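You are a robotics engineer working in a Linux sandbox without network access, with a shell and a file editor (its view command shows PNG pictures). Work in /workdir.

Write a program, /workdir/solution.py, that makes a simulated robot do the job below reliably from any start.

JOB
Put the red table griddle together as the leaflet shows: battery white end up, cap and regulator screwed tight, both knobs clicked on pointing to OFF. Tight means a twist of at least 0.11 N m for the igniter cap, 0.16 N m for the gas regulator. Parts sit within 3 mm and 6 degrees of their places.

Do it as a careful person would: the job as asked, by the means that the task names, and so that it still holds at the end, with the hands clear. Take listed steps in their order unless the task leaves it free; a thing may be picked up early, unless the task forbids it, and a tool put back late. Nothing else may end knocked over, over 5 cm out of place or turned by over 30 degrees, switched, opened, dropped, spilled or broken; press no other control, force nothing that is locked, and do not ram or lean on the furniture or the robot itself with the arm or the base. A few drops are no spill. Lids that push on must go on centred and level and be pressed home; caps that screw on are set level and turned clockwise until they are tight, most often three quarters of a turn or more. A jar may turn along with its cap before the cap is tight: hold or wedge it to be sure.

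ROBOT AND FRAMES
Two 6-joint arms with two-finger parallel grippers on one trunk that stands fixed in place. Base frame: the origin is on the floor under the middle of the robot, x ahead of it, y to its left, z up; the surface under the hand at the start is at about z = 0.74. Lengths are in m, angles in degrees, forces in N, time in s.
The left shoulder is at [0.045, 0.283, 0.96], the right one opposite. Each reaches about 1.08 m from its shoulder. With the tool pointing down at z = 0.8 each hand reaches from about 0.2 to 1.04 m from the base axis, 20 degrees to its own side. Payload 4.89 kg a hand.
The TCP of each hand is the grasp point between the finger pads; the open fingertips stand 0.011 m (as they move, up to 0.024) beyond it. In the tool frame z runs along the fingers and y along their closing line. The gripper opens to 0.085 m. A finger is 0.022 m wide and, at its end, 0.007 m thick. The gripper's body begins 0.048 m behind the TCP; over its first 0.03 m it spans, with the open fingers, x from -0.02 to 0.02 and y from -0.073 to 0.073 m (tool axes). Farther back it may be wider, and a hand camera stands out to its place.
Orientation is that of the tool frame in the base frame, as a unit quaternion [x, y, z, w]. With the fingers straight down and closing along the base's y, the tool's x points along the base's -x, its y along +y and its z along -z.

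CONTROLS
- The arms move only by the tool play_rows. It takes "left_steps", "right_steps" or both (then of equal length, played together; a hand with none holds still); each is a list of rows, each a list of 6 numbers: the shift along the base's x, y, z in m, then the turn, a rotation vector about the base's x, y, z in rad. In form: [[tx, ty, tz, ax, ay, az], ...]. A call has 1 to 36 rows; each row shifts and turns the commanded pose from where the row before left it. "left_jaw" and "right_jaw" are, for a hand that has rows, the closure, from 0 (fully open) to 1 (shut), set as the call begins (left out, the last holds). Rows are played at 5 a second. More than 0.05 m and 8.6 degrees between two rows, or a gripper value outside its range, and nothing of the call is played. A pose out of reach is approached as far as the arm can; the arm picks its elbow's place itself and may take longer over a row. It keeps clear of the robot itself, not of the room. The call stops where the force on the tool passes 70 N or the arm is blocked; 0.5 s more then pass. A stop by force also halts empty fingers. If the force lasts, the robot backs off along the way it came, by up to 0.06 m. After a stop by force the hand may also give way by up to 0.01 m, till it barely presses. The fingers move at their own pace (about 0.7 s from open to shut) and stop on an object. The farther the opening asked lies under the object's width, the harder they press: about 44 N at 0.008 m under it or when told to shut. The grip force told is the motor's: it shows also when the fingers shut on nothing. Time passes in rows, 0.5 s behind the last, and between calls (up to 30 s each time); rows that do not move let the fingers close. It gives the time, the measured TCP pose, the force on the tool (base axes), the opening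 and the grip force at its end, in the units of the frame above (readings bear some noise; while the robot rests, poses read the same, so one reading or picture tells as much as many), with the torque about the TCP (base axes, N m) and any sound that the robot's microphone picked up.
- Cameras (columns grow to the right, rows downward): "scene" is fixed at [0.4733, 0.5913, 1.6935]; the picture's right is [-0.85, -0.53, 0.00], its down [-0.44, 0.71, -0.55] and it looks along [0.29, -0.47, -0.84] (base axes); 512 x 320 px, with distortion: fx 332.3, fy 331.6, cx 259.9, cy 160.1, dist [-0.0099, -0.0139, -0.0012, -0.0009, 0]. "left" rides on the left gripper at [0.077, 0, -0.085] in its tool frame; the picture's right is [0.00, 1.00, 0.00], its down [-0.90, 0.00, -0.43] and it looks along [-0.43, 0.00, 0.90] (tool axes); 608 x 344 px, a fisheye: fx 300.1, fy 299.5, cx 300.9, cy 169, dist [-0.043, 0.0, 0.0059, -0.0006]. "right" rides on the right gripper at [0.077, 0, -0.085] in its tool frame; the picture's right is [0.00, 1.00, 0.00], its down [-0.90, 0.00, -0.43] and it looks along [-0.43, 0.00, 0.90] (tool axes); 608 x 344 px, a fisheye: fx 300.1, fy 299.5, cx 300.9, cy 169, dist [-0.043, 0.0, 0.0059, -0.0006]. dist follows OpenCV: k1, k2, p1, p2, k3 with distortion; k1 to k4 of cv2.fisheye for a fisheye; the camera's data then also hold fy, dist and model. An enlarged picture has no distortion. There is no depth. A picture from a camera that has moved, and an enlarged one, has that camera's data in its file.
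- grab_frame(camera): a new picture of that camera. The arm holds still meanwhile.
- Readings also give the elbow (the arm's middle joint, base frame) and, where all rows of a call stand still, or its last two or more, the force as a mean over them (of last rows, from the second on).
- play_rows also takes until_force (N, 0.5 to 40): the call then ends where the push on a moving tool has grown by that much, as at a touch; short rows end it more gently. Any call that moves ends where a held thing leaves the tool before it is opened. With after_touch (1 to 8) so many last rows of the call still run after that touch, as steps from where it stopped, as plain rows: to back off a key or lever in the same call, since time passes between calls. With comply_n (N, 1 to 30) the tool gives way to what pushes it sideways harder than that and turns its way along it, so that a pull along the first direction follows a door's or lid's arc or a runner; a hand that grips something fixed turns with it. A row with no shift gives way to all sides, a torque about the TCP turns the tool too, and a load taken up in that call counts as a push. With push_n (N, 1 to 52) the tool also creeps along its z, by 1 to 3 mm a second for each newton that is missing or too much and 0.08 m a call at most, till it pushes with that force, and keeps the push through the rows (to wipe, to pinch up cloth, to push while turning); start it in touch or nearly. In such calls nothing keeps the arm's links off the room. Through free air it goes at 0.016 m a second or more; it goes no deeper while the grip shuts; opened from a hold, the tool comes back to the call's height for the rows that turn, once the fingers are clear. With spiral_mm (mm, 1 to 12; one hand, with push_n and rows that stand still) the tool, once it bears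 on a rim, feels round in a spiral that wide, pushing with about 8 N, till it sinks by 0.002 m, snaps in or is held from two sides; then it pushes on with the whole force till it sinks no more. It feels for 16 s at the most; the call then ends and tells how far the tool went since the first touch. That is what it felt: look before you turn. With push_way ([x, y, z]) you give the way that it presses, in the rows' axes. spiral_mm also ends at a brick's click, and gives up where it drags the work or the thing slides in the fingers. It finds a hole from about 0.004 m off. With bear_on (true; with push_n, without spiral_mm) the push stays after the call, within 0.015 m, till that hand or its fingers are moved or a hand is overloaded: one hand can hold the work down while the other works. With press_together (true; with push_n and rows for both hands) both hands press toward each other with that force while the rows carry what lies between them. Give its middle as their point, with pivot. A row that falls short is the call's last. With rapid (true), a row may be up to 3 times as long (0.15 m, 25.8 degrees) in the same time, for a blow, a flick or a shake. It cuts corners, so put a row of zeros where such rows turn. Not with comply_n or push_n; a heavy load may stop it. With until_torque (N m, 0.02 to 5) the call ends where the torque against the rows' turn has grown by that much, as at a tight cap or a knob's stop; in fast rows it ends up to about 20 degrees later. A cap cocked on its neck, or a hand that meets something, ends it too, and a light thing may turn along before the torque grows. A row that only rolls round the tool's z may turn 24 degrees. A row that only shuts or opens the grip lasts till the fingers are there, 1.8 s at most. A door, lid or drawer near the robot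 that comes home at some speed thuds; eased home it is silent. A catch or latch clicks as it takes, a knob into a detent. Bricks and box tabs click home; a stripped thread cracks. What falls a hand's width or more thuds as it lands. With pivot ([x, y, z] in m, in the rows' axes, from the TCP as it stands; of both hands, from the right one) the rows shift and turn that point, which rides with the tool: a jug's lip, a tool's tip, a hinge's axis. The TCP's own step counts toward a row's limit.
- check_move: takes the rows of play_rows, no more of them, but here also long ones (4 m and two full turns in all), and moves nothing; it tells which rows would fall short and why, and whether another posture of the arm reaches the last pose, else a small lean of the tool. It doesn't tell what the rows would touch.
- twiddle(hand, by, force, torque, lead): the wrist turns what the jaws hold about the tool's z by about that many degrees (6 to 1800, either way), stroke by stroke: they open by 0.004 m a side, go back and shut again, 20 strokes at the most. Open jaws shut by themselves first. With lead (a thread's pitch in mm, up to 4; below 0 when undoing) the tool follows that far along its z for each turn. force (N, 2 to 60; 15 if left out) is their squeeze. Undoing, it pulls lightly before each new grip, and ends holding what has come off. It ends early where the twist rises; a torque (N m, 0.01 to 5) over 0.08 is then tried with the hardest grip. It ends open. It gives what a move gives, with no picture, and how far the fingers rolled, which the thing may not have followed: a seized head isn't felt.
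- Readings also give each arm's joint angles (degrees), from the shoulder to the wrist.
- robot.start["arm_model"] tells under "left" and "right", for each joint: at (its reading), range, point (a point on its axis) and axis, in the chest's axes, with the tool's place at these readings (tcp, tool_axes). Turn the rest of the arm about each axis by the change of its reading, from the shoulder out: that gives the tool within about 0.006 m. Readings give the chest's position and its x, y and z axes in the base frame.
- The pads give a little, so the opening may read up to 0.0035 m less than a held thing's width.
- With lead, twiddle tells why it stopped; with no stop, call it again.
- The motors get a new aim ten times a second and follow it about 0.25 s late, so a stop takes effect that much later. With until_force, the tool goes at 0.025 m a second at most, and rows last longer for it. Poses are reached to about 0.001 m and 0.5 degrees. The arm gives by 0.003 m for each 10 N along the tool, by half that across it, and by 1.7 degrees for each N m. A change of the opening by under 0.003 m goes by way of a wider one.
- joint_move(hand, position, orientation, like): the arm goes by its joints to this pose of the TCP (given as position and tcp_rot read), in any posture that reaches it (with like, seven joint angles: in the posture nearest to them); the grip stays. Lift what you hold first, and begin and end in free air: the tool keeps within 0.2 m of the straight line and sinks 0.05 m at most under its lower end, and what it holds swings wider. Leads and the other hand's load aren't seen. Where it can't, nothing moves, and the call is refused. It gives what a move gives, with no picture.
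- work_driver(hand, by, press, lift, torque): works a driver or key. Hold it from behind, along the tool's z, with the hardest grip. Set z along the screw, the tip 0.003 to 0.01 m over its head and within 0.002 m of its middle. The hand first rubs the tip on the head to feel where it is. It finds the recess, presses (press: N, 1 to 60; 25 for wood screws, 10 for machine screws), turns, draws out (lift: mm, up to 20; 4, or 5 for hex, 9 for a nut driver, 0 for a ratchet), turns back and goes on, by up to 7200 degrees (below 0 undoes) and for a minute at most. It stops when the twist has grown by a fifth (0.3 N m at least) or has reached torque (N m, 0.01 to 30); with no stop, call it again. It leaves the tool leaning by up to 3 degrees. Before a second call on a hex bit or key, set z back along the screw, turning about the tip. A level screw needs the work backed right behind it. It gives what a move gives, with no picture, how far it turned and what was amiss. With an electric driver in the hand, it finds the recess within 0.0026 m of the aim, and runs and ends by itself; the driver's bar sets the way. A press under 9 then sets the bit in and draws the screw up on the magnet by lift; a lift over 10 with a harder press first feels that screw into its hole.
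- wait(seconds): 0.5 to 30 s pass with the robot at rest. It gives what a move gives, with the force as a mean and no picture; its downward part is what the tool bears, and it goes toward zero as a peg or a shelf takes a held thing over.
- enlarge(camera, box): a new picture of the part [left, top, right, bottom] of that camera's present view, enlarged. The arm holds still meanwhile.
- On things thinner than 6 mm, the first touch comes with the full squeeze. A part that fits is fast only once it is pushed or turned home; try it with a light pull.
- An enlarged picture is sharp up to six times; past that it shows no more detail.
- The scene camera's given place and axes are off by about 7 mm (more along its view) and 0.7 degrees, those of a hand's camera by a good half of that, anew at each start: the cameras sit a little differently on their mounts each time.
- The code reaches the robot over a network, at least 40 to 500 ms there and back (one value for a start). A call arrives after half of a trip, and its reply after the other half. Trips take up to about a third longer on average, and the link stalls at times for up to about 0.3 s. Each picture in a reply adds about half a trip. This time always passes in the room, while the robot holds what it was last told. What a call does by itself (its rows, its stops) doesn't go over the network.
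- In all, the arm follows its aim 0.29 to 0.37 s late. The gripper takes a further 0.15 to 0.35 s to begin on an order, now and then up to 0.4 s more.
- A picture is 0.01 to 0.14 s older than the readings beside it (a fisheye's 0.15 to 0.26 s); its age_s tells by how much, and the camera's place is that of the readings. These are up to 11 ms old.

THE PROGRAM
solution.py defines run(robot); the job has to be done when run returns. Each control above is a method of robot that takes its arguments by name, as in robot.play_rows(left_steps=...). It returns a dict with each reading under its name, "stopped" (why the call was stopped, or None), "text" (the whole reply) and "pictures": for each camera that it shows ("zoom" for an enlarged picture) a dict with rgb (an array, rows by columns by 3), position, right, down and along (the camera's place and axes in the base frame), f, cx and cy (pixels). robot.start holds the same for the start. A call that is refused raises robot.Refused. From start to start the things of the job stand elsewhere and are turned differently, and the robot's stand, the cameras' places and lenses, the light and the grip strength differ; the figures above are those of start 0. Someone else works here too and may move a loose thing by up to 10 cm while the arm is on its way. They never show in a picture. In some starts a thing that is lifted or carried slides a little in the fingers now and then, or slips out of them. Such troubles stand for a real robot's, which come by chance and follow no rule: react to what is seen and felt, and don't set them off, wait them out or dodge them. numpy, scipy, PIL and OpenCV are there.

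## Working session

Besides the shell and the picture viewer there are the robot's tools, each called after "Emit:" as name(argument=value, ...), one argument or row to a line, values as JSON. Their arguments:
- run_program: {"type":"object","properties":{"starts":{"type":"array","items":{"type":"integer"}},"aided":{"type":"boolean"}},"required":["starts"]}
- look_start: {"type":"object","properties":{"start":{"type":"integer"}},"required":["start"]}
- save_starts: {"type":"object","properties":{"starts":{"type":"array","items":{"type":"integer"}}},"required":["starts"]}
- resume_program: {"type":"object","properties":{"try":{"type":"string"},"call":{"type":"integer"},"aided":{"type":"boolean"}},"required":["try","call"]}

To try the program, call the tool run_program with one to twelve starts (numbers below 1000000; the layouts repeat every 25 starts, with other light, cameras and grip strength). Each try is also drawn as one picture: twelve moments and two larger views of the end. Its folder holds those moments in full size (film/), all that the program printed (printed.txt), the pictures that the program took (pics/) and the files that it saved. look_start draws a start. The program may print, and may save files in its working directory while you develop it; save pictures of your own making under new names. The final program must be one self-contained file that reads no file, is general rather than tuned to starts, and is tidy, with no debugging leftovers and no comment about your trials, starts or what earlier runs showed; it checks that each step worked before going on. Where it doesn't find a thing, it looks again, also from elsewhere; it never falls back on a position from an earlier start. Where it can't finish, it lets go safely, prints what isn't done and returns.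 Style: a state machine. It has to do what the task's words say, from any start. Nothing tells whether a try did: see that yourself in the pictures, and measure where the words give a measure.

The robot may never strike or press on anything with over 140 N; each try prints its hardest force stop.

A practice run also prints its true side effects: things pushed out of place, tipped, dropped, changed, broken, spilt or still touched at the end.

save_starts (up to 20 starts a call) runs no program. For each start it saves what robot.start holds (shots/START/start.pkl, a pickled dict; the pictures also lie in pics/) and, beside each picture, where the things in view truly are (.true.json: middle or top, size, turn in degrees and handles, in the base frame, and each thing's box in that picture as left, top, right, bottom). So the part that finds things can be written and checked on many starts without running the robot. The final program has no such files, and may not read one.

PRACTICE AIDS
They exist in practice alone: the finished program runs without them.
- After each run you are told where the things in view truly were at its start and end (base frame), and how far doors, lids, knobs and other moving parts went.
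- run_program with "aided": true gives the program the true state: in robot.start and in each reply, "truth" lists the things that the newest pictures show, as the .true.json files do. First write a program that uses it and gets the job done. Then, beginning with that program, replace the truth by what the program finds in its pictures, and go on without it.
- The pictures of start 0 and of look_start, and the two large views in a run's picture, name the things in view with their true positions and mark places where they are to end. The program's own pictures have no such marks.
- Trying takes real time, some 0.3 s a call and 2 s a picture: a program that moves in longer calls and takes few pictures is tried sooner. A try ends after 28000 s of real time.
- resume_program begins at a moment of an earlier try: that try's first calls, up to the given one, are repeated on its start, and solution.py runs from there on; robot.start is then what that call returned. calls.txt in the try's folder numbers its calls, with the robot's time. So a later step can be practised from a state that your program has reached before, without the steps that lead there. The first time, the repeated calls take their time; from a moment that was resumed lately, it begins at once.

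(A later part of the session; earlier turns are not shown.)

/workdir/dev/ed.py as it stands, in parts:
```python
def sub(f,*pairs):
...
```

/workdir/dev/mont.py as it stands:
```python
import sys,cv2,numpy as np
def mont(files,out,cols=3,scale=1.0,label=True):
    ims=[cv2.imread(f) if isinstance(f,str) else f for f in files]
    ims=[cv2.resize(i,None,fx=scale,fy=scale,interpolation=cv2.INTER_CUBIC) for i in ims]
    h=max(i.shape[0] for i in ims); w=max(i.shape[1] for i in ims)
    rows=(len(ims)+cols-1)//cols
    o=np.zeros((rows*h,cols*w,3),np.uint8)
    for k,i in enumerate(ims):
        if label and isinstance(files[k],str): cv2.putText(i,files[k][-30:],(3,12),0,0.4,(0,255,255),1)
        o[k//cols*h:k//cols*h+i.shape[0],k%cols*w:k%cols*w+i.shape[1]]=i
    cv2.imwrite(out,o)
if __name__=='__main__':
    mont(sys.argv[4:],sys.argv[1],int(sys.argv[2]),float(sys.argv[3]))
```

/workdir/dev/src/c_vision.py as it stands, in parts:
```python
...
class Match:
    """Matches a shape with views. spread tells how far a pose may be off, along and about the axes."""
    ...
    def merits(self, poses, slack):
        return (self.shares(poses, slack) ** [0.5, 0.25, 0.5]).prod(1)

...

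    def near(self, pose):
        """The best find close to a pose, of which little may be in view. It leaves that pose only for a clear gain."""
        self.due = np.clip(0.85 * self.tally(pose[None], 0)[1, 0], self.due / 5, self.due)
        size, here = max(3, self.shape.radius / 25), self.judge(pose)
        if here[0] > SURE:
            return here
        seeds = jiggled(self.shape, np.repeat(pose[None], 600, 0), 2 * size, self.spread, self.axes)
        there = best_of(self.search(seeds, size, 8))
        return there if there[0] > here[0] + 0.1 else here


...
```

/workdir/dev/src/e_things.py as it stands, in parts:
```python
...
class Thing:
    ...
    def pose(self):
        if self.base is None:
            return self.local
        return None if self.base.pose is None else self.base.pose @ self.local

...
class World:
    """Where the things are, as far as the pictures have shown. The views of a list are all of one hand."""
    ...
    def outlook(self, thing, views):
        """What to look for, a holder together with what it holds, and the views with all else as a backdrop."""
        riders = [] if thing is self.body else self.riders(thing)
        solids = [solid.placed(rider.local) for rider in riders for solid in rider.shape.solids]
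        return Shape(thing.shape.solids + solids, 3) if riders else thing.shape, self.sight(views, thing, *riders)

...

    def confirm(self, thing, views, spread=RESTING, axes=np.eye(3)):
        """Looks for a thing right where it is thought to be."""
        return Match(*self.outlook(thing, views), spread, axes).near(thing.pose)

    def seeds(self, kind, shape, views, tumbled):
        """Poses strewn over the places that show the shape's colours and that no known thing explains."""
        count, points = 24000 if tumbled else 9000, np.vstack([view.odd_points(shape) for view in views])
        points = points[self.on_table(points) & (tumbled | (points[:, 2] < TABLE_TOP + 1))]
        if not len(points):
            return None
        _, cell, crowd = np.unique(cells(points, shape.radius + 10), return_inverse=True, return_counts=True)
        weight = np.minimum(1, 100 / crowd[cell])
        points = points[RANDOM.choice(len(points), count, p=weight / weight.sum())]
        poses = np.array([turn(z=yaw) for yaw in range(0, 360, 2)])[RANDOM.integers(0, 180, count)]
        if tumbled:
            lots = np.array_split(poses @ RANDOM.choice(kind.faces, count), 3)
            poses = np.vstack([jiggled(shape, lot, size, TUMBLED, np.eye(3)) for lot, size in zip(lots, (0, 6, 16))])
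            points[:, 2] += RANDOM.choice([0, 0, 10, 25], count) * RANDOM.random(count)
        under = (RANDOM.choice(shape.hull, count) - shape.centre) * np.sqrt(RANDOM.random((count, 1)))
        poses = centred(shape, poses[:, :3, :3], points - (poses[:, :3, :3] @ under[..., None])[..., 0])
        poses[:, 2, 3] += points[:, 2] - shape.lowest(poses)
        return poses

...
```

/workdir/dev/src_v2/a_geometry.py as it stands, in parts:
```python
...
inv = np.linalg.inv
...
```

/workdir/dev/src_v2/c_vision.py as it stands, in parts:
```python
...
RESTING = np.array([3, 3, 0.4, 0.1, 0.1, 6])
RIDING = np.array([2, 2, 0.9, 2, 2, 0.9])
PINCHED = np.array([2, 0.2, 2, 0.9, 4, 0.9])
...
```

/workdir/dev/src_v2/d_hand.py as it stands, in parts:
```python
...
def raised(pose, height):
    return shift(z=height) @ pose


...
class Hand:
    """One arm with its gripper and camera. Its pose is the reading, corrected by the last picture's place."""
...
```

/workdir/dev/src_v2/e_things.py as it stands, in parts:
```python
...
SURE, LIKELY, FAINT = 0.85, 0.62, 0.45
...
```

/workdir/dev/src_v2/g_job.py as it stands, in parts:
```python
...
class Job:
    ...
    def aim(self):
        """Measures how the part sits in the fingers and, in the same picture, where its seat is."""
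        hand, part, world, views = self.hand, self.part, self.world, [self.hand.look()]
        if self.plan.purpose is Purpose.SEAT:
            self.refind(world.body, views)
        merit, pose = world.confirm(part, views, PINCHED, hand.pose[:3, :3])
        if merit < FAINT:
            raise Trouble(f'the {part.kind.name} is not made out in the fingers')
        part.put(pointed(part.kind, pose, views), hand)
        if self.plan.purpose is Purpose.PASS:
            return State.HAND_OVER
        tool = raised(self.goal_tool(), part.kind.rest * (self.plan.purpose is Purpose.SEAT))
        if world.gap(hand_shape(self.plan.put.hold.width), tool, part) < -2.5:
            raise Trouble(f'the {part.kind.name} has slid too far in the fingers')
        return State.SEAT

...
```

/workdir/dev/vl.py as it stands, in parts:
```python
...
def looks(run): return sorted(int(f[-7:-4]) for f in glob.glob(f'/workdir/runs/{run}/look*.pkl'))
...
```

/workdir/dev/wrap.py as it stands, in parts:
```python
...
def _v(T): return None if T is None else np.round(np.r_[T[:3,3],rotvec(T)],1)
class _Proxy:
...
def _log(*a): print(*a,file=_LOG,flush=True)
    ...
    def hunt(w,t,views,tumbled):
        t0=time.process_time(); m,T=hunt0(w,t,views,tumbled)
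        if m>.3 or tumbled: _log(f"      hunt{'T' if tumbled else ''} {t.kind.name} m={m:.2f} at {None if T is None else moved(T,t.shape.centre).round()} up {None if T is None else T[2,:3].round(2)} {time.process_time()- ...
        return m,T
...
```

```bash
cd /workdir/dev; for f in wrap.py build.py ed.py lg.py vl.py t8.py t10.py t11.py t12.py t14.py bench.py t13.py drops.py; do echo "### $f"; cat $f; done
```

```text
### wrap.py


# ======================= development wrapper (not part of the final program)
import pickle, base64, time, sys, traceback
np.set_printoptions(suppress=True, linewidth=200)
def _v(T): return None if T is None else np.round(np.r_[T[:3,3],rotvec(T)],1)
class _Proxy:
    def __init__(s, r, n): s._r=r; s.n=n; s.start=r.start; s.Refused=r.Refused; s.truth=None; s.pic=None; s.clock=0
    def __getattr__(s, name):
        f=getattr(s._r,name)
        def call(**k):
            s.n+=1; r=f(**k); s.truth=r.get('truth') or s.truth; s.clock=r.get('clock',s.clock)
            if name in('enlarge','grab_frame'):
                s.pic=list(r['pictures'].values())[0]; return r
            h=k.get('hand') or ('left' if 'left_steps' in k else 'right')
            t=[l[:150] for l in r['text'].split('\n') if not l.startswith(('left_','right_','chest','clock','left joints','right joints'))]
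            o={a:(round(b,2) if isinstance(b,float) else b) for a,b in k.items() if not a.endswith('_steps') and a!='hand'}
            _log(f"   #{s.n} t={r['clock']:.0f} {h[0]} {name[:4]} n={len(k.get(h+'_steps',[]))} {o or ''} p={np.round(np.array(r[h+'_position'])*1000,1)} F={r[h+'_wrist_force']} w={r[h+'_gripper_width']*1000:.1f} g={r[h+'_gripper_force']} {t or ''}")
            return r
        return call
_LOG=open('log.txt','w')
def _log(*a): print(*a,file=_LOG,flush=True)
def _dplan(p,kind):
    st=lambda s: dict(vars(s),hand=s.hand.side,hold=[i for i,h in enumerate(kind.holds) if h is s.hold][0])
    try: return p and dict(purpose=p.purpose.name,pick=st(p.pick),put=st(p.put),then=_dplan(p.then,kind))
    except IndexError: return None
def _lplan(d,kind,H):
    st=lambda s: Stance(**dict(s,hand=H[s['hand']],hold=kind.holds[s['hold']]))
    return d and Plan(Purpose[d['purpose']],st(d['pick']),st(d['put']),_lplan(d['then'],kind,H))
def _dump(job):
    W=job.world; H=job.hands
    ref=lambda b: None if b is None else b.side if isinstance(b,Hand) else W.things.index(b)
    return dict(things=[dict({k:v for k,v in vars(t).items() if k not in('kind','shape','seat')},base=ref(t.base)) for t in W.things],table=W.table,clutter=W.clutter,surveyed=W.surveyed,
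        hands={h:{k:v for k,v in vars(x).items() if k not in('robot','sounds')} for h,x in H.items()},hand=job.hand.side,part=ref(job.part),sled=ref(job.sled),
        plan=job.part and _dplan(job.plan,job.part.kind),rest={k:v for k,v in vars(job).items() if k not in('robot','world','hands','hand','part','sled','plan','sounds') and not callable(v)})
def _load(d,robot):
    robot.start=dict(robot.start,**_START0) if robot else None
    job=Job(robot); W=job.world; H=job.hands
    ref=lambda b: None if b is None else H[b] if isinstance(b,str) else W.things[b]
    for t,x in zip(W.things,d['things']): vars(t).update(x,base=ref(x['base']))
    W.table,W.clutter,W.surveyed=d['table'],d['clutter'].reshape(-1,3),d['surveyed']
    for h,x in d['hands'].items(): vars(H[h]).update(x)
    job.hand=H[d['hand']]; job.part=ref(d['part']); job.sled=ref(d['sled']); vars(job).update(d['rest'])
    job.plan=d['plan'] and _lplan(d['plan'],job.part.kind,H)
    return job
def _pack(x):
    if isinstance(x,np.ndarray): return ('ND',x.tolist(),str(x.dtype))
    if isinstance(x,np.generic): return x.item()
    if isinstance(x,dict): return {k:_pack(v) for k,v in x.items()}
    if isinstance(x,list): return [_pack(v) for v in x]
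    return x
def _unpack(x):
    if isinstance(x,tuple) and x and x[0]=='ND': return np.array(x[1],x[2])
    if isinstance(x,dict): return {k:_unpack(v) for k,v in x.items()}
    if isinstance(x,list): return [_unpack(v) for v in x]
    return x
def _st(s): return f"{s.hand.side[0]} w{s.hold.width}+{s.spare} c{s.cost:.1f} lean{angle(-s.tool[:3,2],UP):.0f} hd{heading(s.tool):.0f} at{s.tool[:3,3].round()}"
def _pl(p): return 'none' if p is None else f"{p.purpose.name} [{_st(p.pick)}] -> [{_st(p.put)}]"+(' then '+_pl(p.then) if p.then else '')
_START0={}
def run(robot):
    R=_unpack(RESUME); px=_Proxy(robot,R['call'] if R else 0)
    if R: _START0.update(R['start'])
    start0=R['start'] if R else {k:robot.start[k] for k in('arm_model','chest axes','chest position')}
    job=_load(R['job'],px) if R else Job(px); states=[]; looks=[]; W=job.world; cur=['']
    confirm0,hunt0,look0=World.confirm,World.hunt,Hand.look
    def confirm(w,t,views,*a,**k):
        t0=time.process_time(); m,T=confirm0(w,t,views,*a,**k)
        _log(f"      confirm {t.kind.name} m={m:.2f} d={_v(inv(t.pose)@T)} at {T[:3,3].round()} {time.process_time()-t0:.1f}s")
        if looks: looks[-1]['fits'].append((t.kind.name,T,m))
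        return m,T
    def hunt(w,t,views,tumbled):
        t0=time.process_time(); m,T=hunt0(w,t,views,tumbled)
        if m>.3 or tumbled: _log(f"      hunt{'T' if tumbled else ''} {t.kind.name} m={m:.2f} at {None if T is None else moved(T,t.shape.centre).round()} up {None if T is None else T[2,:3].round(2)} {time.process_time()-t0:.1f}s")
        return m,T
    def look(hand):
        v=look0(hand); pic=dict(px.pic); pic['rgb']=cv2.imencode('.png',pic['rgb'])[1]
        looks.append(dict(n=px.n,state=cur[0],pic=pic,hand=hand.side,job=_dump(job),truth=px.truth,fits=[])); _log(f"   #{px.n} look {hand.side[0]}"); return v
    World.confirm,World.hunt,Hand.look=confirm,hunt,look
    def traced(st,f):
        def g():
            if st.name in STOP(job,px): print('STOP at',st.name,px.n); return State.DONE
            cur[0]=st.name; states.append(dict(call=px.n,state=st.name,job=_dump(job),start=start0))
            _log(f"{st.name} #{px.n} {job.part and job.part.kind.name} {'slide '+job.sled.kind.name if job.sled else ''}")
            k=len(looks); plan=job.plan; t0=time.process_time()
            try: return f()
            except (Trouble,px.Refused) as e: _log('!!! TROUBLE',e); print('#',px.n,end=' '); raise
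            except Exception: _log('!!! CRASH',traceback.format_exc()); raise
            finally:
                if job.plan is not plan and st.name=='APPROACH': _log('      plan',_pl(job.plan),f'{time.process_time()-t0:.1f}s')
                for l in looks[k:]: l['after']=_dump(job); pickle.dump(l,open(f"look{l['n']:03d}.pkl",'wb')); l['pic']=None
                pickle.dump(_pack(states),open('states.pkl','wb'))
        return g
    if 'DROP' in STOP(job,px):
        # practice only: let a part fall on the way now and then, to exercise the recovery
        rng=np.random.default_rng(int(abs(px.start['left_position'][0])*1e4)+px.n); carry0=job.carry; dropped=[]
        def carry():
            h=job.hand; p=job.part
            if p.attempts>1 or p in dropped or job.plan.purpose is not Purpose.SEAT or rng.random()>DROP_P(p.kind): return carry0()
            dropped.append(p)
            got=[]; h.play=lambda rows,*a,**k: got.extend(rows); job.travel(raised(job.goal_tool(),p.kind.entry+15)); del h.play
            top=next((i for i,r in enumerate(got) if r==STILL),1); k=int(min(len(got)-1,top+rng.choice([-1,0,1,2,3,4,5,6,8,10]))); k=max(k,1)
            h.play(got[:k]); at=h.pose[:3,3].copy(); h.play(got[k:k+3],p.kind.width+3.5 if hasattr(p.kind,'width') else job.plan.pick.hold.width+3.5)
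            h.play([STILL],job.plan.pick.hold.width+20); h.play([STILL]*2,0); _log('DROPPED',p.kind.name,at.round()); print('DROPPED',p.kind.name,px.n)
            job.feel_hold(); return State.AIM
        job.carry=carry
    for st in State:
        if st is not State.DONE: setattr(job,st.name.lower(),traced(st,getattr(job,st.name.lower())))
    job.run(State[R['state']] if R else State.CALIBRATE)
    print('clock',px.clock,'calls',px.n,'cpu',round(time.process_time()))
def DROP_P(kind): return .3
### build.py
"""build.py final | build.py dev [stop-expression] [run-folder call [state]]"""
import glob,sys,pickle
s=''.join(open(f).read() for f in sorted(glob.glob('/workdir/dev/src/[a-h]_*.py')))
if sys.argv[1]=='dev':
    stop=sys.argv[2] if len(sys.argv)>2 and sys.argv[2] else '()'; R=None
    if len(sys.argv)>4:
        L=[x for x in pickle.load(open(f'/workdir/runs/{sys.argv[3]}/states.pkl','rb')) if x['call']==int(sys.argv[4]) and (len(sys.argv)<6 or x['state']==sys.argv[5])]
        R=L[0]; print('resume',R['state'],R['call'])
    s+=open('/workdir/dev/wrap.py').read()+f'\nRESUME={R!r}\ndef STOP(job,px): return {stop}\n'
open('/workdir/solution.py','w').write(s); compile(s,'solution.py','exec'); print(len(s.split('\n')),'lines')
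### ed.py
def sub(f,*pairs):
    f='/workdir/dev/src/'+{'a':'a_geometry','b':'b_shapes','c':'c_vision','d':'d_hand','e':'e_things','f':'f_plans','g':'g_job'}[f]+'.py' if len(f)==1 else f
    s=open(f).read()
    for a,b in pairs:
        if isinstance(a,tuple):
            assert s.count(a[0])==1,(f,a,s.count(a[0])); i=s.index(a[0]); j=s.index(a[1],i) if a[1] else len(s); s=s[:i]+b+s[j:]
        else:
            assert s.count(a)==1,(f,a,s.count(a)); s=s.replace(a,b)
    open(f,'w').write(s)
### lg.py
"""lg.py run [from [to]] : compact log"""
import sys,re
run=sys.argv[1]; a=int(sys.argv[2]) if len(sys.argv)>2 else 0; b=int(sys.argv[3]) if len(sys.argv)>3 else 99999; n=0
for l in open(f'/workdir/runs/{run}/log.txt'):
    m=re.search(r'#(\d+)',l)
    if m: n=int(m[1])
    if not a<=n<=b: continue
    l=re.sub(r' +',' ',l.rstrip())
    l=re.sub(r"\{'(left|right)_jaw': ([\d.]+)\}",lambda m:f'jaw{85*(1-float(m[2])):.0f}',l)
    for x,y in(("'",""),(' play',''),('until_force: ','uf'),('[ ','['),(' ]',']'),(', ',' '),('-0. ','0 '),(' 0. ',' 0 '),('; the commanded pose is now the measured one',''),('stopped in row','row'),(' (right hand)',''),(' (left hand)',''),('push_way: [0 0 -1]',''),('the push on the tool grew by','push+')): l=l.replace(x,y)
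    l=re.sub(r'F=\[(\S+) (\S+) (\S+)\]',lambda m:'F=[%.0f %.0f %.0f]'%tuple(map(float,m.groups())) if max(abs(float(x)) for x in m.groups())>1.8 else '',l)
    l=re.sub(r' g=0\.\d','',l); l=re.sub(r' t=\d+','',l); l=re.sub(r' +',' ',l)
    print(l[:260])
### vl.py
"""vl.py run n [n ...] [-raw] [-s scale] : montage of looks with the model after the state drawn"""
from lib import *
import sys
class _R: start=pickle.load(open('/workdir/shots/0/start.pkl','rb'))
def world_of(d):
    W=World(); H={h:Hand(_R,h,[]) for h in('left','right')}
    for h,x in d['hands'].items(): vars(H[h]).update(x)
    ref=lambda b: None if b is None else H[b] if isinstance(b,str) else W.things[b]
    for t,x in zip(W.things,d['things']): vars(t).update(x,base=ref(x['base']))
    W.table=d['table']; W.clutter=d.get('clutter',W.clutter); W.surveyed=d.get('surveyed',False); return W,H,ref(d['part'])
def load(run,n,after=False):
    l=pickle.load(open(f'/workdir/runs/{run}/look{n:03d}.pkl','rb')); pic=dict(l['pic']); pic['rgb']=cv2.imdecode(pic['rgb'],1)
    W,H,part=world_of(l['after' if after else 'job']); h=H[l['hand']]
    v=View(pic,h.mount,h.tint); v=v.among([(hand_shape(l['job']['hands'][l['hand']]['opening'],False),v.tool,0.7)])
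    return l,v,W,h,part
def looks(run): return sorted(int(f[-7:-4]) for f in glob.glob(f'/workdir/runs/{run}/look*.pkl'))
def tile(ims,cols,out):
    h=max(i.shape[0] for i in ims); w=max(i.shape[1] for i in ims); rows=(len(ims)+cols-1)//cols
    M=np.zeros((h*rows,w*cols,3),np.uint8)
    for k,i in enumerate(ims): M[k//cols*h:k//cols*h+i.shape[0],k%cols*w:k%cols*w+i.shape[1]]=i
    cv2.imwrite(out,M)
if __name__=='__main__':
    a=sys.argv[1:]; raw='-raw' in a; a=[x for x in a if x!='-raw']; S=None
    if '-s' in a: i=a.index('-s'); S=float(a[i+1]); del a[i:i+2]
    ims=[]; run=None; items=[]
    for x in a:
        if '_' in x: run=x
        else: items.append((run,int(x)))
    for run,n in items:
        l,v,W,h,part=load(run,n,True)
        its=[] if raw else [(t.shape,t.pose if t.base is not h else v.tool@t.local) for t in W.known()]
        cols=1 if len(items)==1 else 2 if len(items) in(2,4) else 3 if len(items)<10 else 4
        s=S or min(1500/cols,900)/v.size[0]; im=None
        base=draw(v,[],s,1.3)[::-1,::-1].copy()
        for sh,T in its:
            vv=v.among([(a_,b_,0.5) for a_,b_ in its if b_ is not T])
            P,uv,nn=vv.edge_points(sh,T)
            if not len(P): continue
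            o,g=vv.nearest_edges(uv,nn,2)
            for u,oo,gg in list(zip(uv,o,g))[::2]: cv2.circle(base,tuple((((u+.5)*s-.5)*16).astype(int)),12,(255,0,255) if gg<2.4 else (0,255,0) if abs(oo)<1 else (255,255,0),-1,cv2.LINE_AA,4)
        im=base[::-1,::-1].copy(); cv2.putText(im,f"{run} {n} {l['state']}",(5,15),0,.5,(0,255,255),1); ims.append(im)
    tile(ims,cols,'/workdir/pics/v.png')
### t8.py
from drops import *
import os
C=pickle.load(open('drops.pkl','rb'))
ims=[]
ids=list(map(int,sys.argv[2:]))
for run in sorted({C[i]['run'][-2:] for i in ids}):
  found={}; R='017_start'+run; L=[load(R,n,True) for n in looks(R)[:5]]; W0=L[-1][2]; W0.note_clutter([x[1] for x in L]); print(run,len(W0.clutter),W0.clutter[W0.on_table(W0.clutter+[0,0,0])|(depth_in(W0.table,W0.clutter)>30)].min(0,initial=9999).round())
  for i,c in enumerate(C):
    if not c['run'].endswith(run): continue
    if i not in ids:
        if os.path.exists(f'/tmp/good{i}.pkl'): found.update(pickle.load(open(f'/tmp/good{i}.pkl','rb')))
        continue
    L=[load(c['run'],n) for n in c['looks'][-3:]]; l,_,W,h,p=load(c['run'],c['looks'][-1],True)
    W.clutter=W0.clutter
    for k,T in found.items(): W.things[k].put(T)
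    views=[x[1] for x in L]; t0=time.time()
    [W.place(t,W.confirm(t,views)[1]) for t in (W.body,W.block,W.parts[-1]) if t.pose is not None and t.base is None and W.shows(views,t)]; t0=time.time(); m,T=W.hunt(p,views,True); m0=0
    if T is None: print(i,c['name'],'none'); continue
    ctr=moved(T,p.shape.centre); e=None if c['truth'] is None else (ctr-c['truth'][:3]).round()
    if e is not None and norm(e)<9: found[W.things.index(p)]=T; pickle.dump({W.things.index(p):T},open(f'/tmp/good{i}.pkl','wb'))
    print(i,c['name'],f'{m0:.2f} {m:.2f}',e,'up',T[2,:3].round(2),f'{time.time()-t0:.0f}s',flush=True)
    c['found']=(m,T); pickle.dump((c,dict(found)),open(f'/tmp/found{i}.pkl','wb'))
    v=views[1]; im,M=crop(v,ctr if c['truth'] is None else c['truth'][:3],max(55,p.shape.radius*1.25),168)
    for u in v.edge_points(p.shape,T)[1][::3]: cv2.circle(im,tuple(((u-M[:,2])/M[0,0]*16).astype(int)),8,(255,0,255),-1,cv2.LINE_AA,4)
    cv2.putText(im,f"{i} {m:.2f}",(3,12),0,.45,(0,255,255)); ims.append(im)
tile(ims,9,f'/workdir/pics/{sys.argv[1]}.png')
### t10.py
from drops import *
ims=[]
for i in map(int,sys.argv[1:]):
    c,found=pickle.load(open(f'/tmp/found{i}.pkl','rb')); m,T=c['found']
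    for n in c['looks'][-3:]:
        l,v,W,h,p=load(c['run'],n); s=300/v.size[0]
        im=cv2.resize(np.clip(v.rgb[...,::-1]*1.3,0,255).astype(np.uint8),None,fx=s,fy=s,interpolation=cv2.INTER_AREA)
        for u in v.edge_points(p.shape,T)[1][::3]: cv2.circle(im,tuple((u*s*16).astype(int)),10,(255,0,255),-1,cv2.LINE_AA,4)
        cv2.circle(im,tuple((v.project(c['truth'][None,:3])[0]*s).astype(int)),4,(0,255,255),1)
        im=im[::-1,::-1].copy(); cv2.putText(im,f"{i} {m:.2f}",(3,12),0,.45,(0,255,255)); ims.append(im)
tile(ims,6,'/workdir/pics/v.png')
### t11.py
"""offline: survey + plans for each part"""
from vl import *
def _st(s): return f"{s.hand.side[0]} w{s.hold.width}+{s.spare} c{s.cost:.1f} lean{angle(-s.tool[:3,2],UP):.0f} hd{heading(s.tool):.0f}"
def _pl(p): return 'none' if p is None else f"{p.purpose.name} [{_st(p.pick)}] -> [{_st(p.put)}]"+(' then '+_pl(p.then) if p.then else '')
if __name__=='__main__':
  for run in sys.argv[1:]:
    L=[load(run,n,True) for n in looks(run)[:5]]; Wo=L[-1][2]
    W=World(); views={'left':[],'right':[]}
    for l,v,*_ in L: views[l['hand']].append(v); W.add_table(v)
    t0=time.time(); out=[]
    for t in W.loose():
        t1=time.time(); m,T=W.seek(t,views.values())
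        if m>.76: W.place(t,T)
        d=min([norm(moved(P,sh.centre)-moved(T,t.shape.centre)) for _,sh,P in truth_things([x for l in L for x in l[0]['truth']]) if sh is t.shape],default=-1) if T is not None else -1
        out.append(f"{t.kind.name.split()[-1]} {m:.2f}/{d:.1f}")
    W.note_clutter(views['left']+views['right']); pickle.dump(([(t.local,t.home) for t in W.things],W.table,W.clutter),open(f'/tmp/world_{run}.pkl','wb'))
    print(run,len(W.clutter),f'{time.time()-t0:.0f}s',' '.join(out),flush=True)
### t12.py
"""offline: nominal plans from true places"""
from t11 import *
from t11 import _pl
from vl import _R
class R:
    Refused=RuntimeError
def job_for(s):
    run=f'016_start{s}' if s<8 else f'017_start{s+25}'
    R.start=pickle.load(open(f'/workdir/shots/{s}/start.pkl','rb')); job=Job(R); W=job.world
    Wo=load(run,looks(run)[4],True)[2]
    for t,o in zip(W.things,Wo.things):
        if t.base is None: W.place(t,o.pose)
    W.table=Wo.table; W.surveyed=True
    return job
if __name__=='__main__':
  for s in map(int,sys.argv[1:]):
    job=job_for(s); W=job.world; print('== start',s,vec(W.body.pose))
    for _ in range(20):
        if job.choose() is State.PARK: break
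        part=job.part; t0=time.time()
        P=Planner(W,list(job.hands.values()),part,part.pose,lift=not job.sled)
        if job.sled:
            goals=shift(*job.way)@part.pose@np.array(part.kind.same); plan=P.move(Purpose.SLIDE,lambda hold:goals,part.kind.lean)
            print(' slide',job.sled.kind.name,job.way.round(),_pl(plan),f'{time.time()-t0:.1f}s'); job.sled.put(shift(*job.way)@job.sled.pose); continue
        plan=P.any_way(); print(' ',part.kind.name,_pl(plan),f'{time.time()-t0:.1f}s',flush=True)
        if plan and plan.purpose is Purpose.STAGE: part.put(plan.put.pose); continue
        part.put(W.seat(part),W.body); part.done=True
### t14.py
"""all single-view confirms in nominal looks: list odd ones"""
from bench import *
import collections
S=collections.defaultdict(list)
for run,n,l,v,W,h,p in cases(sys.argv[1:],['AIM','APPROACH','GRASP','CHECK','SLIDE']):
    h.bias=v.tool@inv(h.reading); st=l['state']; todo=[]
    if p.pose is None: continue
    if st=='AIM': todo=[(W.body,RESTING,None),(p,PINCHED,h.pose[:3,:3])]
    elif st=='CHECK': todo=[(W.body,RESTING,None),(p,RIDING,None)]
    elif st=='SLIDE': continue
    else: todo=([(p.base,RESTING,None)] if p.base and st=='APPROACH' else [])+[(p,RIDING if p.base else RESTING,None)]
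    for t,sp,ax in todo:
        m,T=W.confirm(t,[v],sp,np.eye(3) if ax is None else ax); e=true_centre(l,t,W); d=moved(T,t.shape.centre)-t.centre
        S[st,t.kind.name.split()[-1]].append(m)
        if m<.62 or (e is not None and norm(d-e)>4.2) or off(t.shape,T,t.pose)>5 and t.kind.same is not ROUND: print(run[:3],run[9:],n,st,t.kind.name.split()[-1],f'{m:.2f}',d.round(1),round(norm(rotvec(T@inv(t.pose)))),'true',None if e is None else e.round(),flush=True)
        t.put(T,t.base)
print(' | '.join(f"{a[:4]} {b} {np.median(x):.2f}/{min(x):.2f}" for (a,b),x in sorted(S.items())))
### bench.py
"""cache of confirm cases: (run, n, state, thing index)"""
from vl import *
def true_centre(l,t,W):
    c=[np.array(x['centre'])*1000 for x in l['truth'] or [] if x['name'] in KIND and KIND[x['name']][0] is t.kind]
    ctr=moved(t.pose,-np.array(KIND[[k for k,v in KIND.items() if v[0] is t.kind][0]][1]))
    return min(c,key=lambda p:norm(p-ctr))-ctr if c else None
def cases(runs,states):
    for run in runs:
        for n in looks(run):
            l=pickle.load(open(f'/workdir/runs/{run}/look{n:03d}.pkl','rb'))
            if l['state'] in states: yield (run,n)+load(run,n)
def off(shape,A,B): return norm(moved(A,shape.corners)-moved(B,shape.corners),axis=1).mean()
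### t13.py
from bench import *
for run,n,l,v,W,h,p in cases(sys.argv[1:],['AIM']):
    if p.base is not h: continue
    h.bias=v.tool@inv(h.reading)
    shape,views=W.outlook(p,[v]); ax=h.pose[:3,:3]
    M=Match(shape,views,PINCHED,ax); m1,T1=M.near(p.pose); m0,T0=M.judge(p.pose)
    e=true_centre(l,p,W); d=lambda T:np.r_[moved(T,shape.centre)-p.centre,rotvec(T@inv(p.pose))@ax[:,1]].round(1)
    if off(shape,T0,T1)>1.2 or m0<.72 or off(shape,T0,p.pose)>2.2: print(run[:3],run[9:],n,p.kind.name.split()[-1],f'{m0:.2f}',d(T0),f'{m1:.2f}',d(T1),'true',None if e is None else e.round(),flush=True)
### drops.py
from vl import *
import re,ast
def cases(pat='017'):
    out=[]
    for f in sorted(glob.glob(f'/workdir/runs/{pat}*/log.txt')):
        run=f.split('/')[3]; cur=None
        for l in open(f):
            if l.startswith('DROPPED'): cur=dict(run=run,name=l[8:l.index('[')].strip(),at=np.array(l[l.index('[')+1:l.index(']')].split(),float),looks=[],truth=None); out.append(cur)
            elif re.match('[A-Z]+ #',l): cur=None
            elif cur and ' look ' in l: cur['looks'].append(int(l.split()[0][1:]))
            elif cur and l.startswith('TRUTH'):
                t=ast.literal_eval(l[6:])
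                if t: cur['truth']=np.r_[np.array(t[0][1])*1000,t[0][2]]
    return out
def crop(v,c,r,S=210):
    u=v.project(c[None])[0]; k=r*v.focal/norm(c-v.eye); M=np.float32([[-k*2/S,0,u[0]+k],[0,-k*2/S,u[1]+k]])
    return np.clip(cv2.warpAffine(v.rgb[...,::-1],M,(S,S),flags=cv2.INTER_LINEAR|cv2.WARP_INVERSE_MAP)*1.3,0,255).astype(np.uint8),M
if __name__=='__main__':
    C=cases(); pickle.dump(C,open('drops.pkl','wb')); ims=[]
    order=['burner','battery','cap','regulator','knob','guard','cup','plate']
    for i,c in sorted(enumerate(C),key=lambda x:[k for k,o in enumerate(order) if o in x[1]['name']][0]):
        l,v,W,h,p=load(c['run'],c['looks'][-2])
        ctr=c['truth'][:3] if c['truth'] is not None else c['at']*[1,1,0]+[0,0,750]
        im,_=crop(v,ctr,max(55,p.shape.radius*1.25),168); cv2.putText(im,f"{i} {c['run'][-2:]} {'?' if c['truth'] is None else int(ctr[2]-740)}",(3,12),0,.45,(0,255,255)); ims.append(im)
    print(len(C)); tile(ims,9,'/workdir/pics/v.png')
```

```bash
cd /workdir/dev; cat > /tmp/e1.py <<'EOF'
import sys; sys.path.insert(0,'/workdir/dev')
from ed import sub
sub('c',('''    def near(self, pose):
        """The best find close to a pose, of which little may be in view. It leaves that pose only for a clear gain."""''',
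'''    def near(self, pose, enough):
        """The best find close to a pose. It leaves that pose only if its merit is not enough, and for a clear gain."""'''),
('        if here[0] > SURE:\n','        if here[0] >= enough:\n'))
sub('e',(('    def confirm(self, thing','    def seeds('),'''    def confirm(self, thing, views, spread=RESTING):
        """Looks for a thing right where it is thought to be. One that rides on another can be nowhere else."""
        return Match(*self.outlook(thing, views), spread).near(thing.pose, 0 if spread is RIDING else SURE)

    def confirm_held(self, part, views):
        """Looks for a part in the fingers, between which it may have slid down."""
        match, slides = Match(*self.outlook(part, views), PINCHED, part.base.pose[:3, :3]), np.arange(15)
        poses = np.array([raised(part.pose, -slide) for slide in slides])
        return match.near(poses[(match.merits(poses, 1) - 0.008 * slides).argmax()], LIKELY + 0.05)

'''))
sub('g',('world.confirm(part, views, PINCHED, hand.pose[:3, :3])','world.confirm_held(part, views)'))
sub('/workdir/dev/t14.py',("m,T=W.confirm(t,[v],sp,np.eye(3) if ax is None else ax);","m,T=W.confirm(t,[v],sp) if ax is None else W.confirm_held(t,[v]);"))
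sub('/workdir/dev/wrap.py',(('    def confirm(w,t,views','    def hunt(w'),'''    def logged(f0):
      def confirm(w,t,views,*a,**k):
        t0=time.process_time(); m,T=f0(w,t,views,*a,**k)
        _log(f"      confirm {t.kind.name} m={m:.2f} d={_v(inv(t.pose)@T)} at {T[:3,3].round()} {time.process_time()-t0:.1f}s")
        if looks: looks[-1]['fits'].append((t.kind.name,T,m))
        return m,T
      return confirm
'''),('World.confirm,World.hunt,Hand.look=confirm,hunt,look','World.confirm,World.confirm_held,World.hunt,Hand.look=logged(confirm0),logged(World.confirm_held),hunt,look'))
EOF
python /tmp/e1.py; cat lib.py; ls ../runs | tr '\n' ' '
```

```text
import glob,pickle,json,time
from mont import mont
for _f in sorted(glob.glob('/workdir/dev/src/[a-h]_*.py')): exec(compile(open(_f).read(),_f,'exec'))
def data(s): return pickle.load(open(f'/workdir/runs/012_start{s}/data.pkl','rb'))
def get(s,name,h): return [d for d in data(s) if d['name']==name and d['hand']==h][0]
def draw(view,items,S=1.5,gain=1.4,sees=True):
    im=cv2.resize(np.clip(view.rgb[...,::-1]*gain,0,255).astype(np.uint8),None,fx=S,fy=S,interpolation=cv2.INTER_CUBIC)
    for shape,pose in items:
        if sees:
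            P,uv,n=view.edge_points(shape,pose)
            if not len(P): continue
            o,g=view.nearest_edges(uv,n,2)
        else:
            uv=view.project(moved(pose,shape.points[shape.outline(pose,view.eye)])); o=g=np.zeros(len(uv))
        for u,oo,gg in zip(uv,o,g):
            if np.abs(u).max()<2000: cv2.circle(im,tuple((((u+.5)*S-.5)*16).astype(int)),14,(255,0,255) if gg<2.4 else (0,255,0) if abs(oo)<1 else (255,255,0),-1,cv2.LINE_AA,4)
    return im[::-1,::-1].copy()
def vec(T): return np.round(np.r_[T[:3,3],rotvec(T)],2)
np.set_printoptions(suppress=True,linewidth=200)
KIND={'table griddle body':(BODY,(12,0,-41)),'burner tube':(BURNER,(0,0,-9)),'igniter battery':(BATTERY,(0,0,-25)),'short wind guard':(SHORT_GUARD,(0,0,-26)),'long wind guard':(LONG_GUARD,(0,0,-26)),'drip cup':(CUP,(0,0,-20)),'small cooking plate':(PLATE,(-11,0,-19)),'control knob':(KNOB,(0,0,-10)),'igniter cap':(CAP,(0,0,-10)),'gas regulator':(REGULATOR,(0,0,-25)),'battery holder':(HOLDER,(0,0,-10)),'guard block':(BLOCK,(0,0,-10))}
def truth_things(truth):
    return [(t['name'],KIND[t['name']][0].shape,shift(*np.array(t['centre'])*1000)@turn(z=t['yaw']+90)@shift(*KIND[t['name']][1])) for t in truth if t['name'] in KIND]
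def refmount(s,h):
    x=pickle.load(open('/workdir/dev/ba3.pkl','rb'))[1][s,h]; return CAMERA@motion(np.r_[x[:3],np.degrees(x[3:6]*1e-3)])
def refview(s,n,h):
    d=get(s,n,h); v=View(d['pic'],refmount(s,h)); v.hiders=[(hand_shape(d['read'][h+'_gripper_width']*1000,False),v.tool,1.5)]; return v,d
002_start1 003_start0 004_start0 005_start0 006_start0 007_start0 008_start0 009_start0 010_start0 011_start0 012_start0 012_start1 012_start10 012_start11 012_start2 012_start3 012_start4 012_start5 012_start6 012_start7 012_start8 012_start9 013_start0 014_start0 014_start1 014_start2 014_start3 015_start0 015_start1 015_start2 015_start3 016_start0 016_start1 016_start2 016_start3 016_start4 016_start5 016_start6 016_start7 017_start25 017_start27 017_start29 017_start31 017_start33 017_start34 017_start35 017_start36 018_start0 019_start2 020_start2 021_start2 022_start0 022_start1 022_start2 022_start3 
```

```bash
cd /workdir/dev; export OMP_NUM_THREADS=1; (timeout 550 python t14.py 022_start1 022_start2 016_start0 016_start1 > /tmp/a.txt 2>&1 &); timeout 550 python t14.py 022_start3 016_start2 016_start3 016_start4 > /tmp/b.txt 2>&1; sleep 20; cat /tmp/a.txt /tmp/b.txt
```

```text
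022 1 228 APPROACH guard 0.61 [-0.2 -0.  -0. ] 0 true [-2. -1.  1.]
022 1 230 APPROACH guard 0.95 [-0.  -0.1  0. ] 0 true [5. 7. 1.]
022 1 233 GRASP guard 0.90 [ 0.1  0.1 -0.1] 0 true [5. 7. 1.]
022 1 237 AIM guard 0.92 [ 0.   0.  -0.4] 2 true [1. 7. 0.]
022 1 247 AIM guard 0.88 [-0.1  0.  -0.2] 1 true [1. 7. 3.]
022 1 257 AIM guard 0.91 [ 0.  -0.1 -0.6] 1 true [1. 9. 3.]
022 1 295 APPROACH guard 0.53 [-0.1 -0.  -0. ] 1 true [3. 0. 1.]
022 1 315 APPROACH guard 0.54 [-0.3 -0.1 -0. ] 0 true [-1. -0.  1.]
022 1 318 GRASP guard 0.94 [ 0.3  0.1 -0.1] 0 true [4. 6. 1.]
022 1 327 APPROACH guard 0.38 [-0.1 -0.  -0. ] 0 true [6. 6. 0.]
022 2 155 AIM knob 0.85 [-0.3 -0.1 -6. ] 1 true [ 2. -0. -7.]
022 2 201 APPROACH guard 0.52 [ 0.4  0.1 -0. ] 0 true [-4. -1. -0.]
022 2 204 GRASP guard 0.89 [-0.2 -0.  -0.1] 0 true [ 2.  7. -0.]
022 2 207 AIM guard 0.93 [ 0.  -0.6  0.2] 0 true [-0.  6. -1.]
022 2 215 AIM guard 0.77 [ 0.   0.1 -1. ] 1 true [-1. 12. -2.]
022 2 229 APPROACH block 0.85 [-5.4 -1.  -0.2] 0 true [-5. -2. -0.]
022 2 229 APPROACH guard 0.48 [-0.5  0.2 -0.1] 0 true [-3. -1. -0.]
022 2 232 GRASP guard 0.85 [ 0.1  0.1 -0.1] 1 true [ 3. 12. -0.]
016 0 229 APPROACH cup 0.67 [ 1.4 -4.4 -0. ] 19 true [-3. -3. -0.]
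016 0 278 AIM body 0.31 [ 0.1 -0.3  0. ] 1 true [-1. -1. -0.]
016 0 278 AIM plate 0.79 [ 0.2 -4.1  1. ] 2 true [-0.  1. -3.]
016 0 288 CHECK body 0.52 [-0.2 -0.6  0. ] 0 true [-0.  0. -0.]
022 3 76 AIM battery 0.82 [-0.2 -0.1 -0.5] 0 true [ 3.  2. -5.]
022 3 112 AIM cap 0.87 [0.1 0.  0.1] 0 true [ 2.  3. -4.]
022 3 136 APPROACH cap 0.72 [-6.  -2.8  0. ] 9 true [ 1.  1. -7.]
022 3 139 GRASP cap 0.63 [-10.7  -8.1  -0. ] 15 true [ 7.  4. -7.]
022 3 161 APPROACH cap 0.74 [-5.1 -4.4  0. ] 7 true [ 2. -1. -7.]
022 3 164 GRASP cap 0.63 [-7.8 -3.7 -0.1] 10 true [ 7.  3. -7.]
022 3 186 APPROACH cap 0.73 [-5.3 -4.  -0. ] 6 true [ 2. -1. -7.]
022 3 189 GRASP cap 0.68 [-13.2  -8.7   0.1] 81 true [ 7.  3. -7.]
022 3 211 APPROACH cap 0.71 [-10.8  -7.3  -0. ] 77 true [ 2. -1. -7.]
022 3 214 GRASP cap 0.58 [-7.2 -7.3 -0. ] 21 true [ 7.  3. -7.]
016 2 163 APPROACH block 0.93 [  2.5 -12.1  -0.5] 1 true [  1. -12.  -0.]
016 2 247 AIM cup 0.78 [-6.4 -0.3  5.2] 17 true [-5. -0.  5.]
016 2 257 AIM body 0.61 [-0.2  0.3 -0.2] 0 true [ 3.  0. -0.]
016 2 257 AIM cup 0.69 [-8.3 -0.7  5.5] 25 true [-4. -0.  2.]
016 2 266 AIM body 0.60 [ 0.1  0.2 -0. ] 0 true [ 3. -0. -0.]
016 3 159 APPROACH guard 0.47 [-0.3 -0.3 -0. ] 0 true [-2. -1. -0.]
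AIM battery 0.85/0.82 | AIM body 0.87/0.60 | AIM cap 0.89/0.87 | AIM cup 0.73/0.63 | AIM guard 0.94/0.89 | AIM knob 0.81/0.80 | AIM regulator 0.85/0.83 | AIM tube 0.79/0.75 | APPR battery 0.89/0.84 | APPR block 0.91/0.71 | APPR body 0.90/0.89 | APPR cap 0.95/0.71 | APPR cup 0.84/0.82 | APPR guard 0.98/0.47 | APPR holder 0.93/0.92 | APPR knob 0.89/0.87 | APPR plate 0.74/0.70 | APPR regulator 0.92/0.92 | APPR tube 0.92/0.86 | CHEC battery 0.88/0.87 | CHEC body 0.85/0.67 | CHEC cap 0.96/0.96 | CHEC guard 0.94/0.63 | CHEC knob 0.77/0.76 | CHEC regulator 0.95/0.94 | CHEC tube 0.81/0.76 | GRAS battery 0.92/0.92 | GRAS body 0.83/0.83 | GRAS cap 0.68/0.58 | GRAS tube 0.90/0.89
```

```bash
cd /workdir/dev; python vl.py 022_start1 228 230 022_start2 201 207; python lg.py 022_start1 222 268
```

```text
 #222 l n=9 {uf35} p=[875.1 386.5 809.] w=3.0 g=30.4
 #223 l n=1 jaw13 p=[875.1 386.5 809.] w=13.1
 #224 l n=2 p=[874.9 385.6 828.5] w=13.1
 #225 l n=1 jaw60 p=[874.5 384.6 857.5] w=60.3
 #226 look l
 confirm guard block m=0.76 d=[1. 0.1 0 0 0 0.1] at [914. 394. 740.] 0.8s
CHOOSE #226 short guard slide guard block
APPROACH #226 long guard
 #227 l n=2 jaw60 p=[953.4 423.5 860.4] w=60.3
 #228 look l
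 confirm guard block m=0.72 d=[1.1 0.2 -0.2 0 0 -0.1] at [916. 394. 739.] 0.7s
 confirm long guard m=0.95 d=[-8.1 -3.9 0 4.4 1.7 -0.1] at [948. 395. 745.] 0.5s
 plan SEAT [l w3+20 c1.4 lean0 hd-81 at[950. 425. 809.]] -> [l w3+9 c1.9 lean0 hd-92 at[910. 148. 837.]] 1.7s
APPROACH #228 long guard
 #229 l n=1 jaw60 p=[951.9 394.9 865.] w=60.3
 #230 look l
 confirm guard block m=0.79 d=[-0.3 -0.5 0 0 0 0.1] at [915. 394. 739.] 0.7s
 confirm long guard m=0.97 d=[0 -0.2 0 -0.2 0 0.] at [947. 395. 745.] 0.4s
 plan SEAT [l w3+20 c1.6 lean4 hd-81 at[950. 393. 810.]] -> [l w3+9 c2.5 lean8 hd-92 at[909. 126. 838.]] 1.7s
APPROACH #230 long guard
 plan SEAT [l w3+20 c1.6 lean4 hd-81 at[950. 393. 810.]] -> [l w3+9 c2.5 lean8 hd-92 at[909. 126. 838.]] 0.2s
GRASP #230 long guard
 #231 l n=1 jaw23 p=[951.4 393.5 864.5] w=23.8
 #232 l n=11 {uf6} p=[949.7 394. 807.8] w=23.8
 #233 look l
 confirm long guard m=0.92 d=[0.1 -0.1 -0.1 -0.3 0 0.1] at [948. 395. 745.] 0.6s
 #234 l n=1 p=[950.3 392.3 809.7] w=23.8
 #235 l n=1 jaw0 p=[950.5 392.4 810.4] w=2.8 g=31.1
CARRY #235 long guard
 #236 l n=16 p=[905.4 123.6 903.7] w=2.8 g=31.3
AIM #236 long guard
 #237 look l
 confirm body m=0.78 d=[-0.8 0.7 -0.2 0 0 0.] at [811. 92. 740.] 1.3s
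 confirm long guard m=0.94 d=[0. 1. -0.3 2.2 -0.1 0.] at [904. 120. 838.] 0.5s
SEAT #237 long guard
 #238 l n=1 p=[909.5 124.8 903.5] w=2.8 g=30.7
 #239 l n=8 {uf6} p=[912.3 125.4 865.] w=2.8 g=31.1
 #240 l n=1 p=[909.7 124.9 864.3] w=2.8 g=31.3
 #241 l n=1 p=[908.4 125.2 864.] w=2.8 g=31.1
 #242 l n=1 p=[908.3 124.1 863.6] w=2.8 g=30.7
 #243 l n=1 p=[909.8 126.1 864.] w=2.8 g=30.9
 #244 l n=15 {uf4} p=[909.7 126.9 861.7] w=2.8 g=30.4 ["row 5: the force on the tool changed by as much as was asked; the commanded pose now lies on the rows line as far along as th"]
 #245 l n=4 {push_n: 8 spiral_mm: 3 } p=[909.7 124.8 848.] w=2.8 g=31.3 [the left tool went since the first touch: [-0.0006 -0.0015 -0.0118] row 4: it sank and bears again or is held from two sides]
RETRY #245 long guard
 #246 l n=3 p=[909.8 124.9 875.4] w=2.8 g=31.1
AIM #246 long guard
 #247 look l
 confirm body m=0.73 d=[0.1 -0.2 -0.1 0 0 -0.1] at [811. 92. 740.] 1.1s
 confirm long guard m=0.92 d=[0.2 -1.7 -0.1 -3.7 -0.3 0.] at [908. 132. 811.] 0.5s
SEAT #247 long guard
 #248 l n=2 p=[908.4 126.8 875.7] w=2.8 g=30.7
 #249 l n=3 {uf6} p=[908.9 127.8 864.6] w=2.8 g=30.7
 #250 l n=1 p=[909.9 127.7 863.1] w=2.8 g=31.2
 #251 l n=1 p=[908.4 126.9 864.3] w=2.8 g=30.6
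 #252 l n=1 p=[908.6 126.8 862.8] w=2.8 g=31.6
 #253 l n=1 p=[909.7 126.6 863.5] w=2.8 g=31.0
 #254 l n=14 {uf4} p=[909.2 126.9 860.7] w=2.8 g=31.4 ["row 5: the force on the tool changed by as much as was asked; the commanded pose now lies on the rows line as far along as th"]
 #255 l n=4 {push_n: 8 spiral_mm: 3 } p=[908.7 124.6 847.3] w=2.8 g=30.7 [the left tool went since the first touch: [-0.0003 -0.0017 -0.0101] row 4: it sank and bears again or is held from two sides]
RETRY #255 long guard
 #256 l n=3 p=[908.7 125.5 875.5] w=2.8 g=31.1
AIM #256 long guard
 #257 look l
 confirm body m=0.60 d=[0.3 0 0 0. 0 0.] at [812. 92. 740.] 0.9s
!!! TROUBLE the body is not where it was
RECOVER #257 long guard
 #258 l n=14 p=[951.1 391.1 906.7] w=2.8 g=30.9
 #259 l n=34 {uf4} p=[950.9 392.7 819.9] w=2.8 g=31.0 ["row 32: the force on the tool changed by as much as was asked; the commanded pose now lies on the rows line as far along as t"]
 #260 l n=1 jaw13 p=[950.8 392.6 819.5] w=12.9
 #261 l n=4 p=[951. 392.6 872.] w=12.9
LOOK_AROUND #261 long guard
 #262 l n=3 jaw85 p=[942.1 348.3 899.8] w=85.1
 #263 look l
 #264 l n=15 jaw85 p=[966.4 392.5 906.4] w=85.1
 #265 look l
 #266 l n=15 jaw85 p=[943.4 437.7 899.3] w=85.1
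 #267 look l
 confirm cooking plate m=0.80 d=[-1.1 0 0 0 0 0.1] at [739. 427. 740.] 1.3s
 confirm guard block m=0.64 d=[-7.4 0.5 0 0 0 -0.] at [908. 393. 739.] 1.2s
 confirm long guard m=0.82 d=[1.5 -12.3 -1.1 0 0 -0.4] at [945. 406. 754.] 0.8s
CHOOSE #267 long guard
APPROACH #267 long guard
 #268 l n=26 jaw60 p=[946.2 426.9 872.6] w=60.5
```

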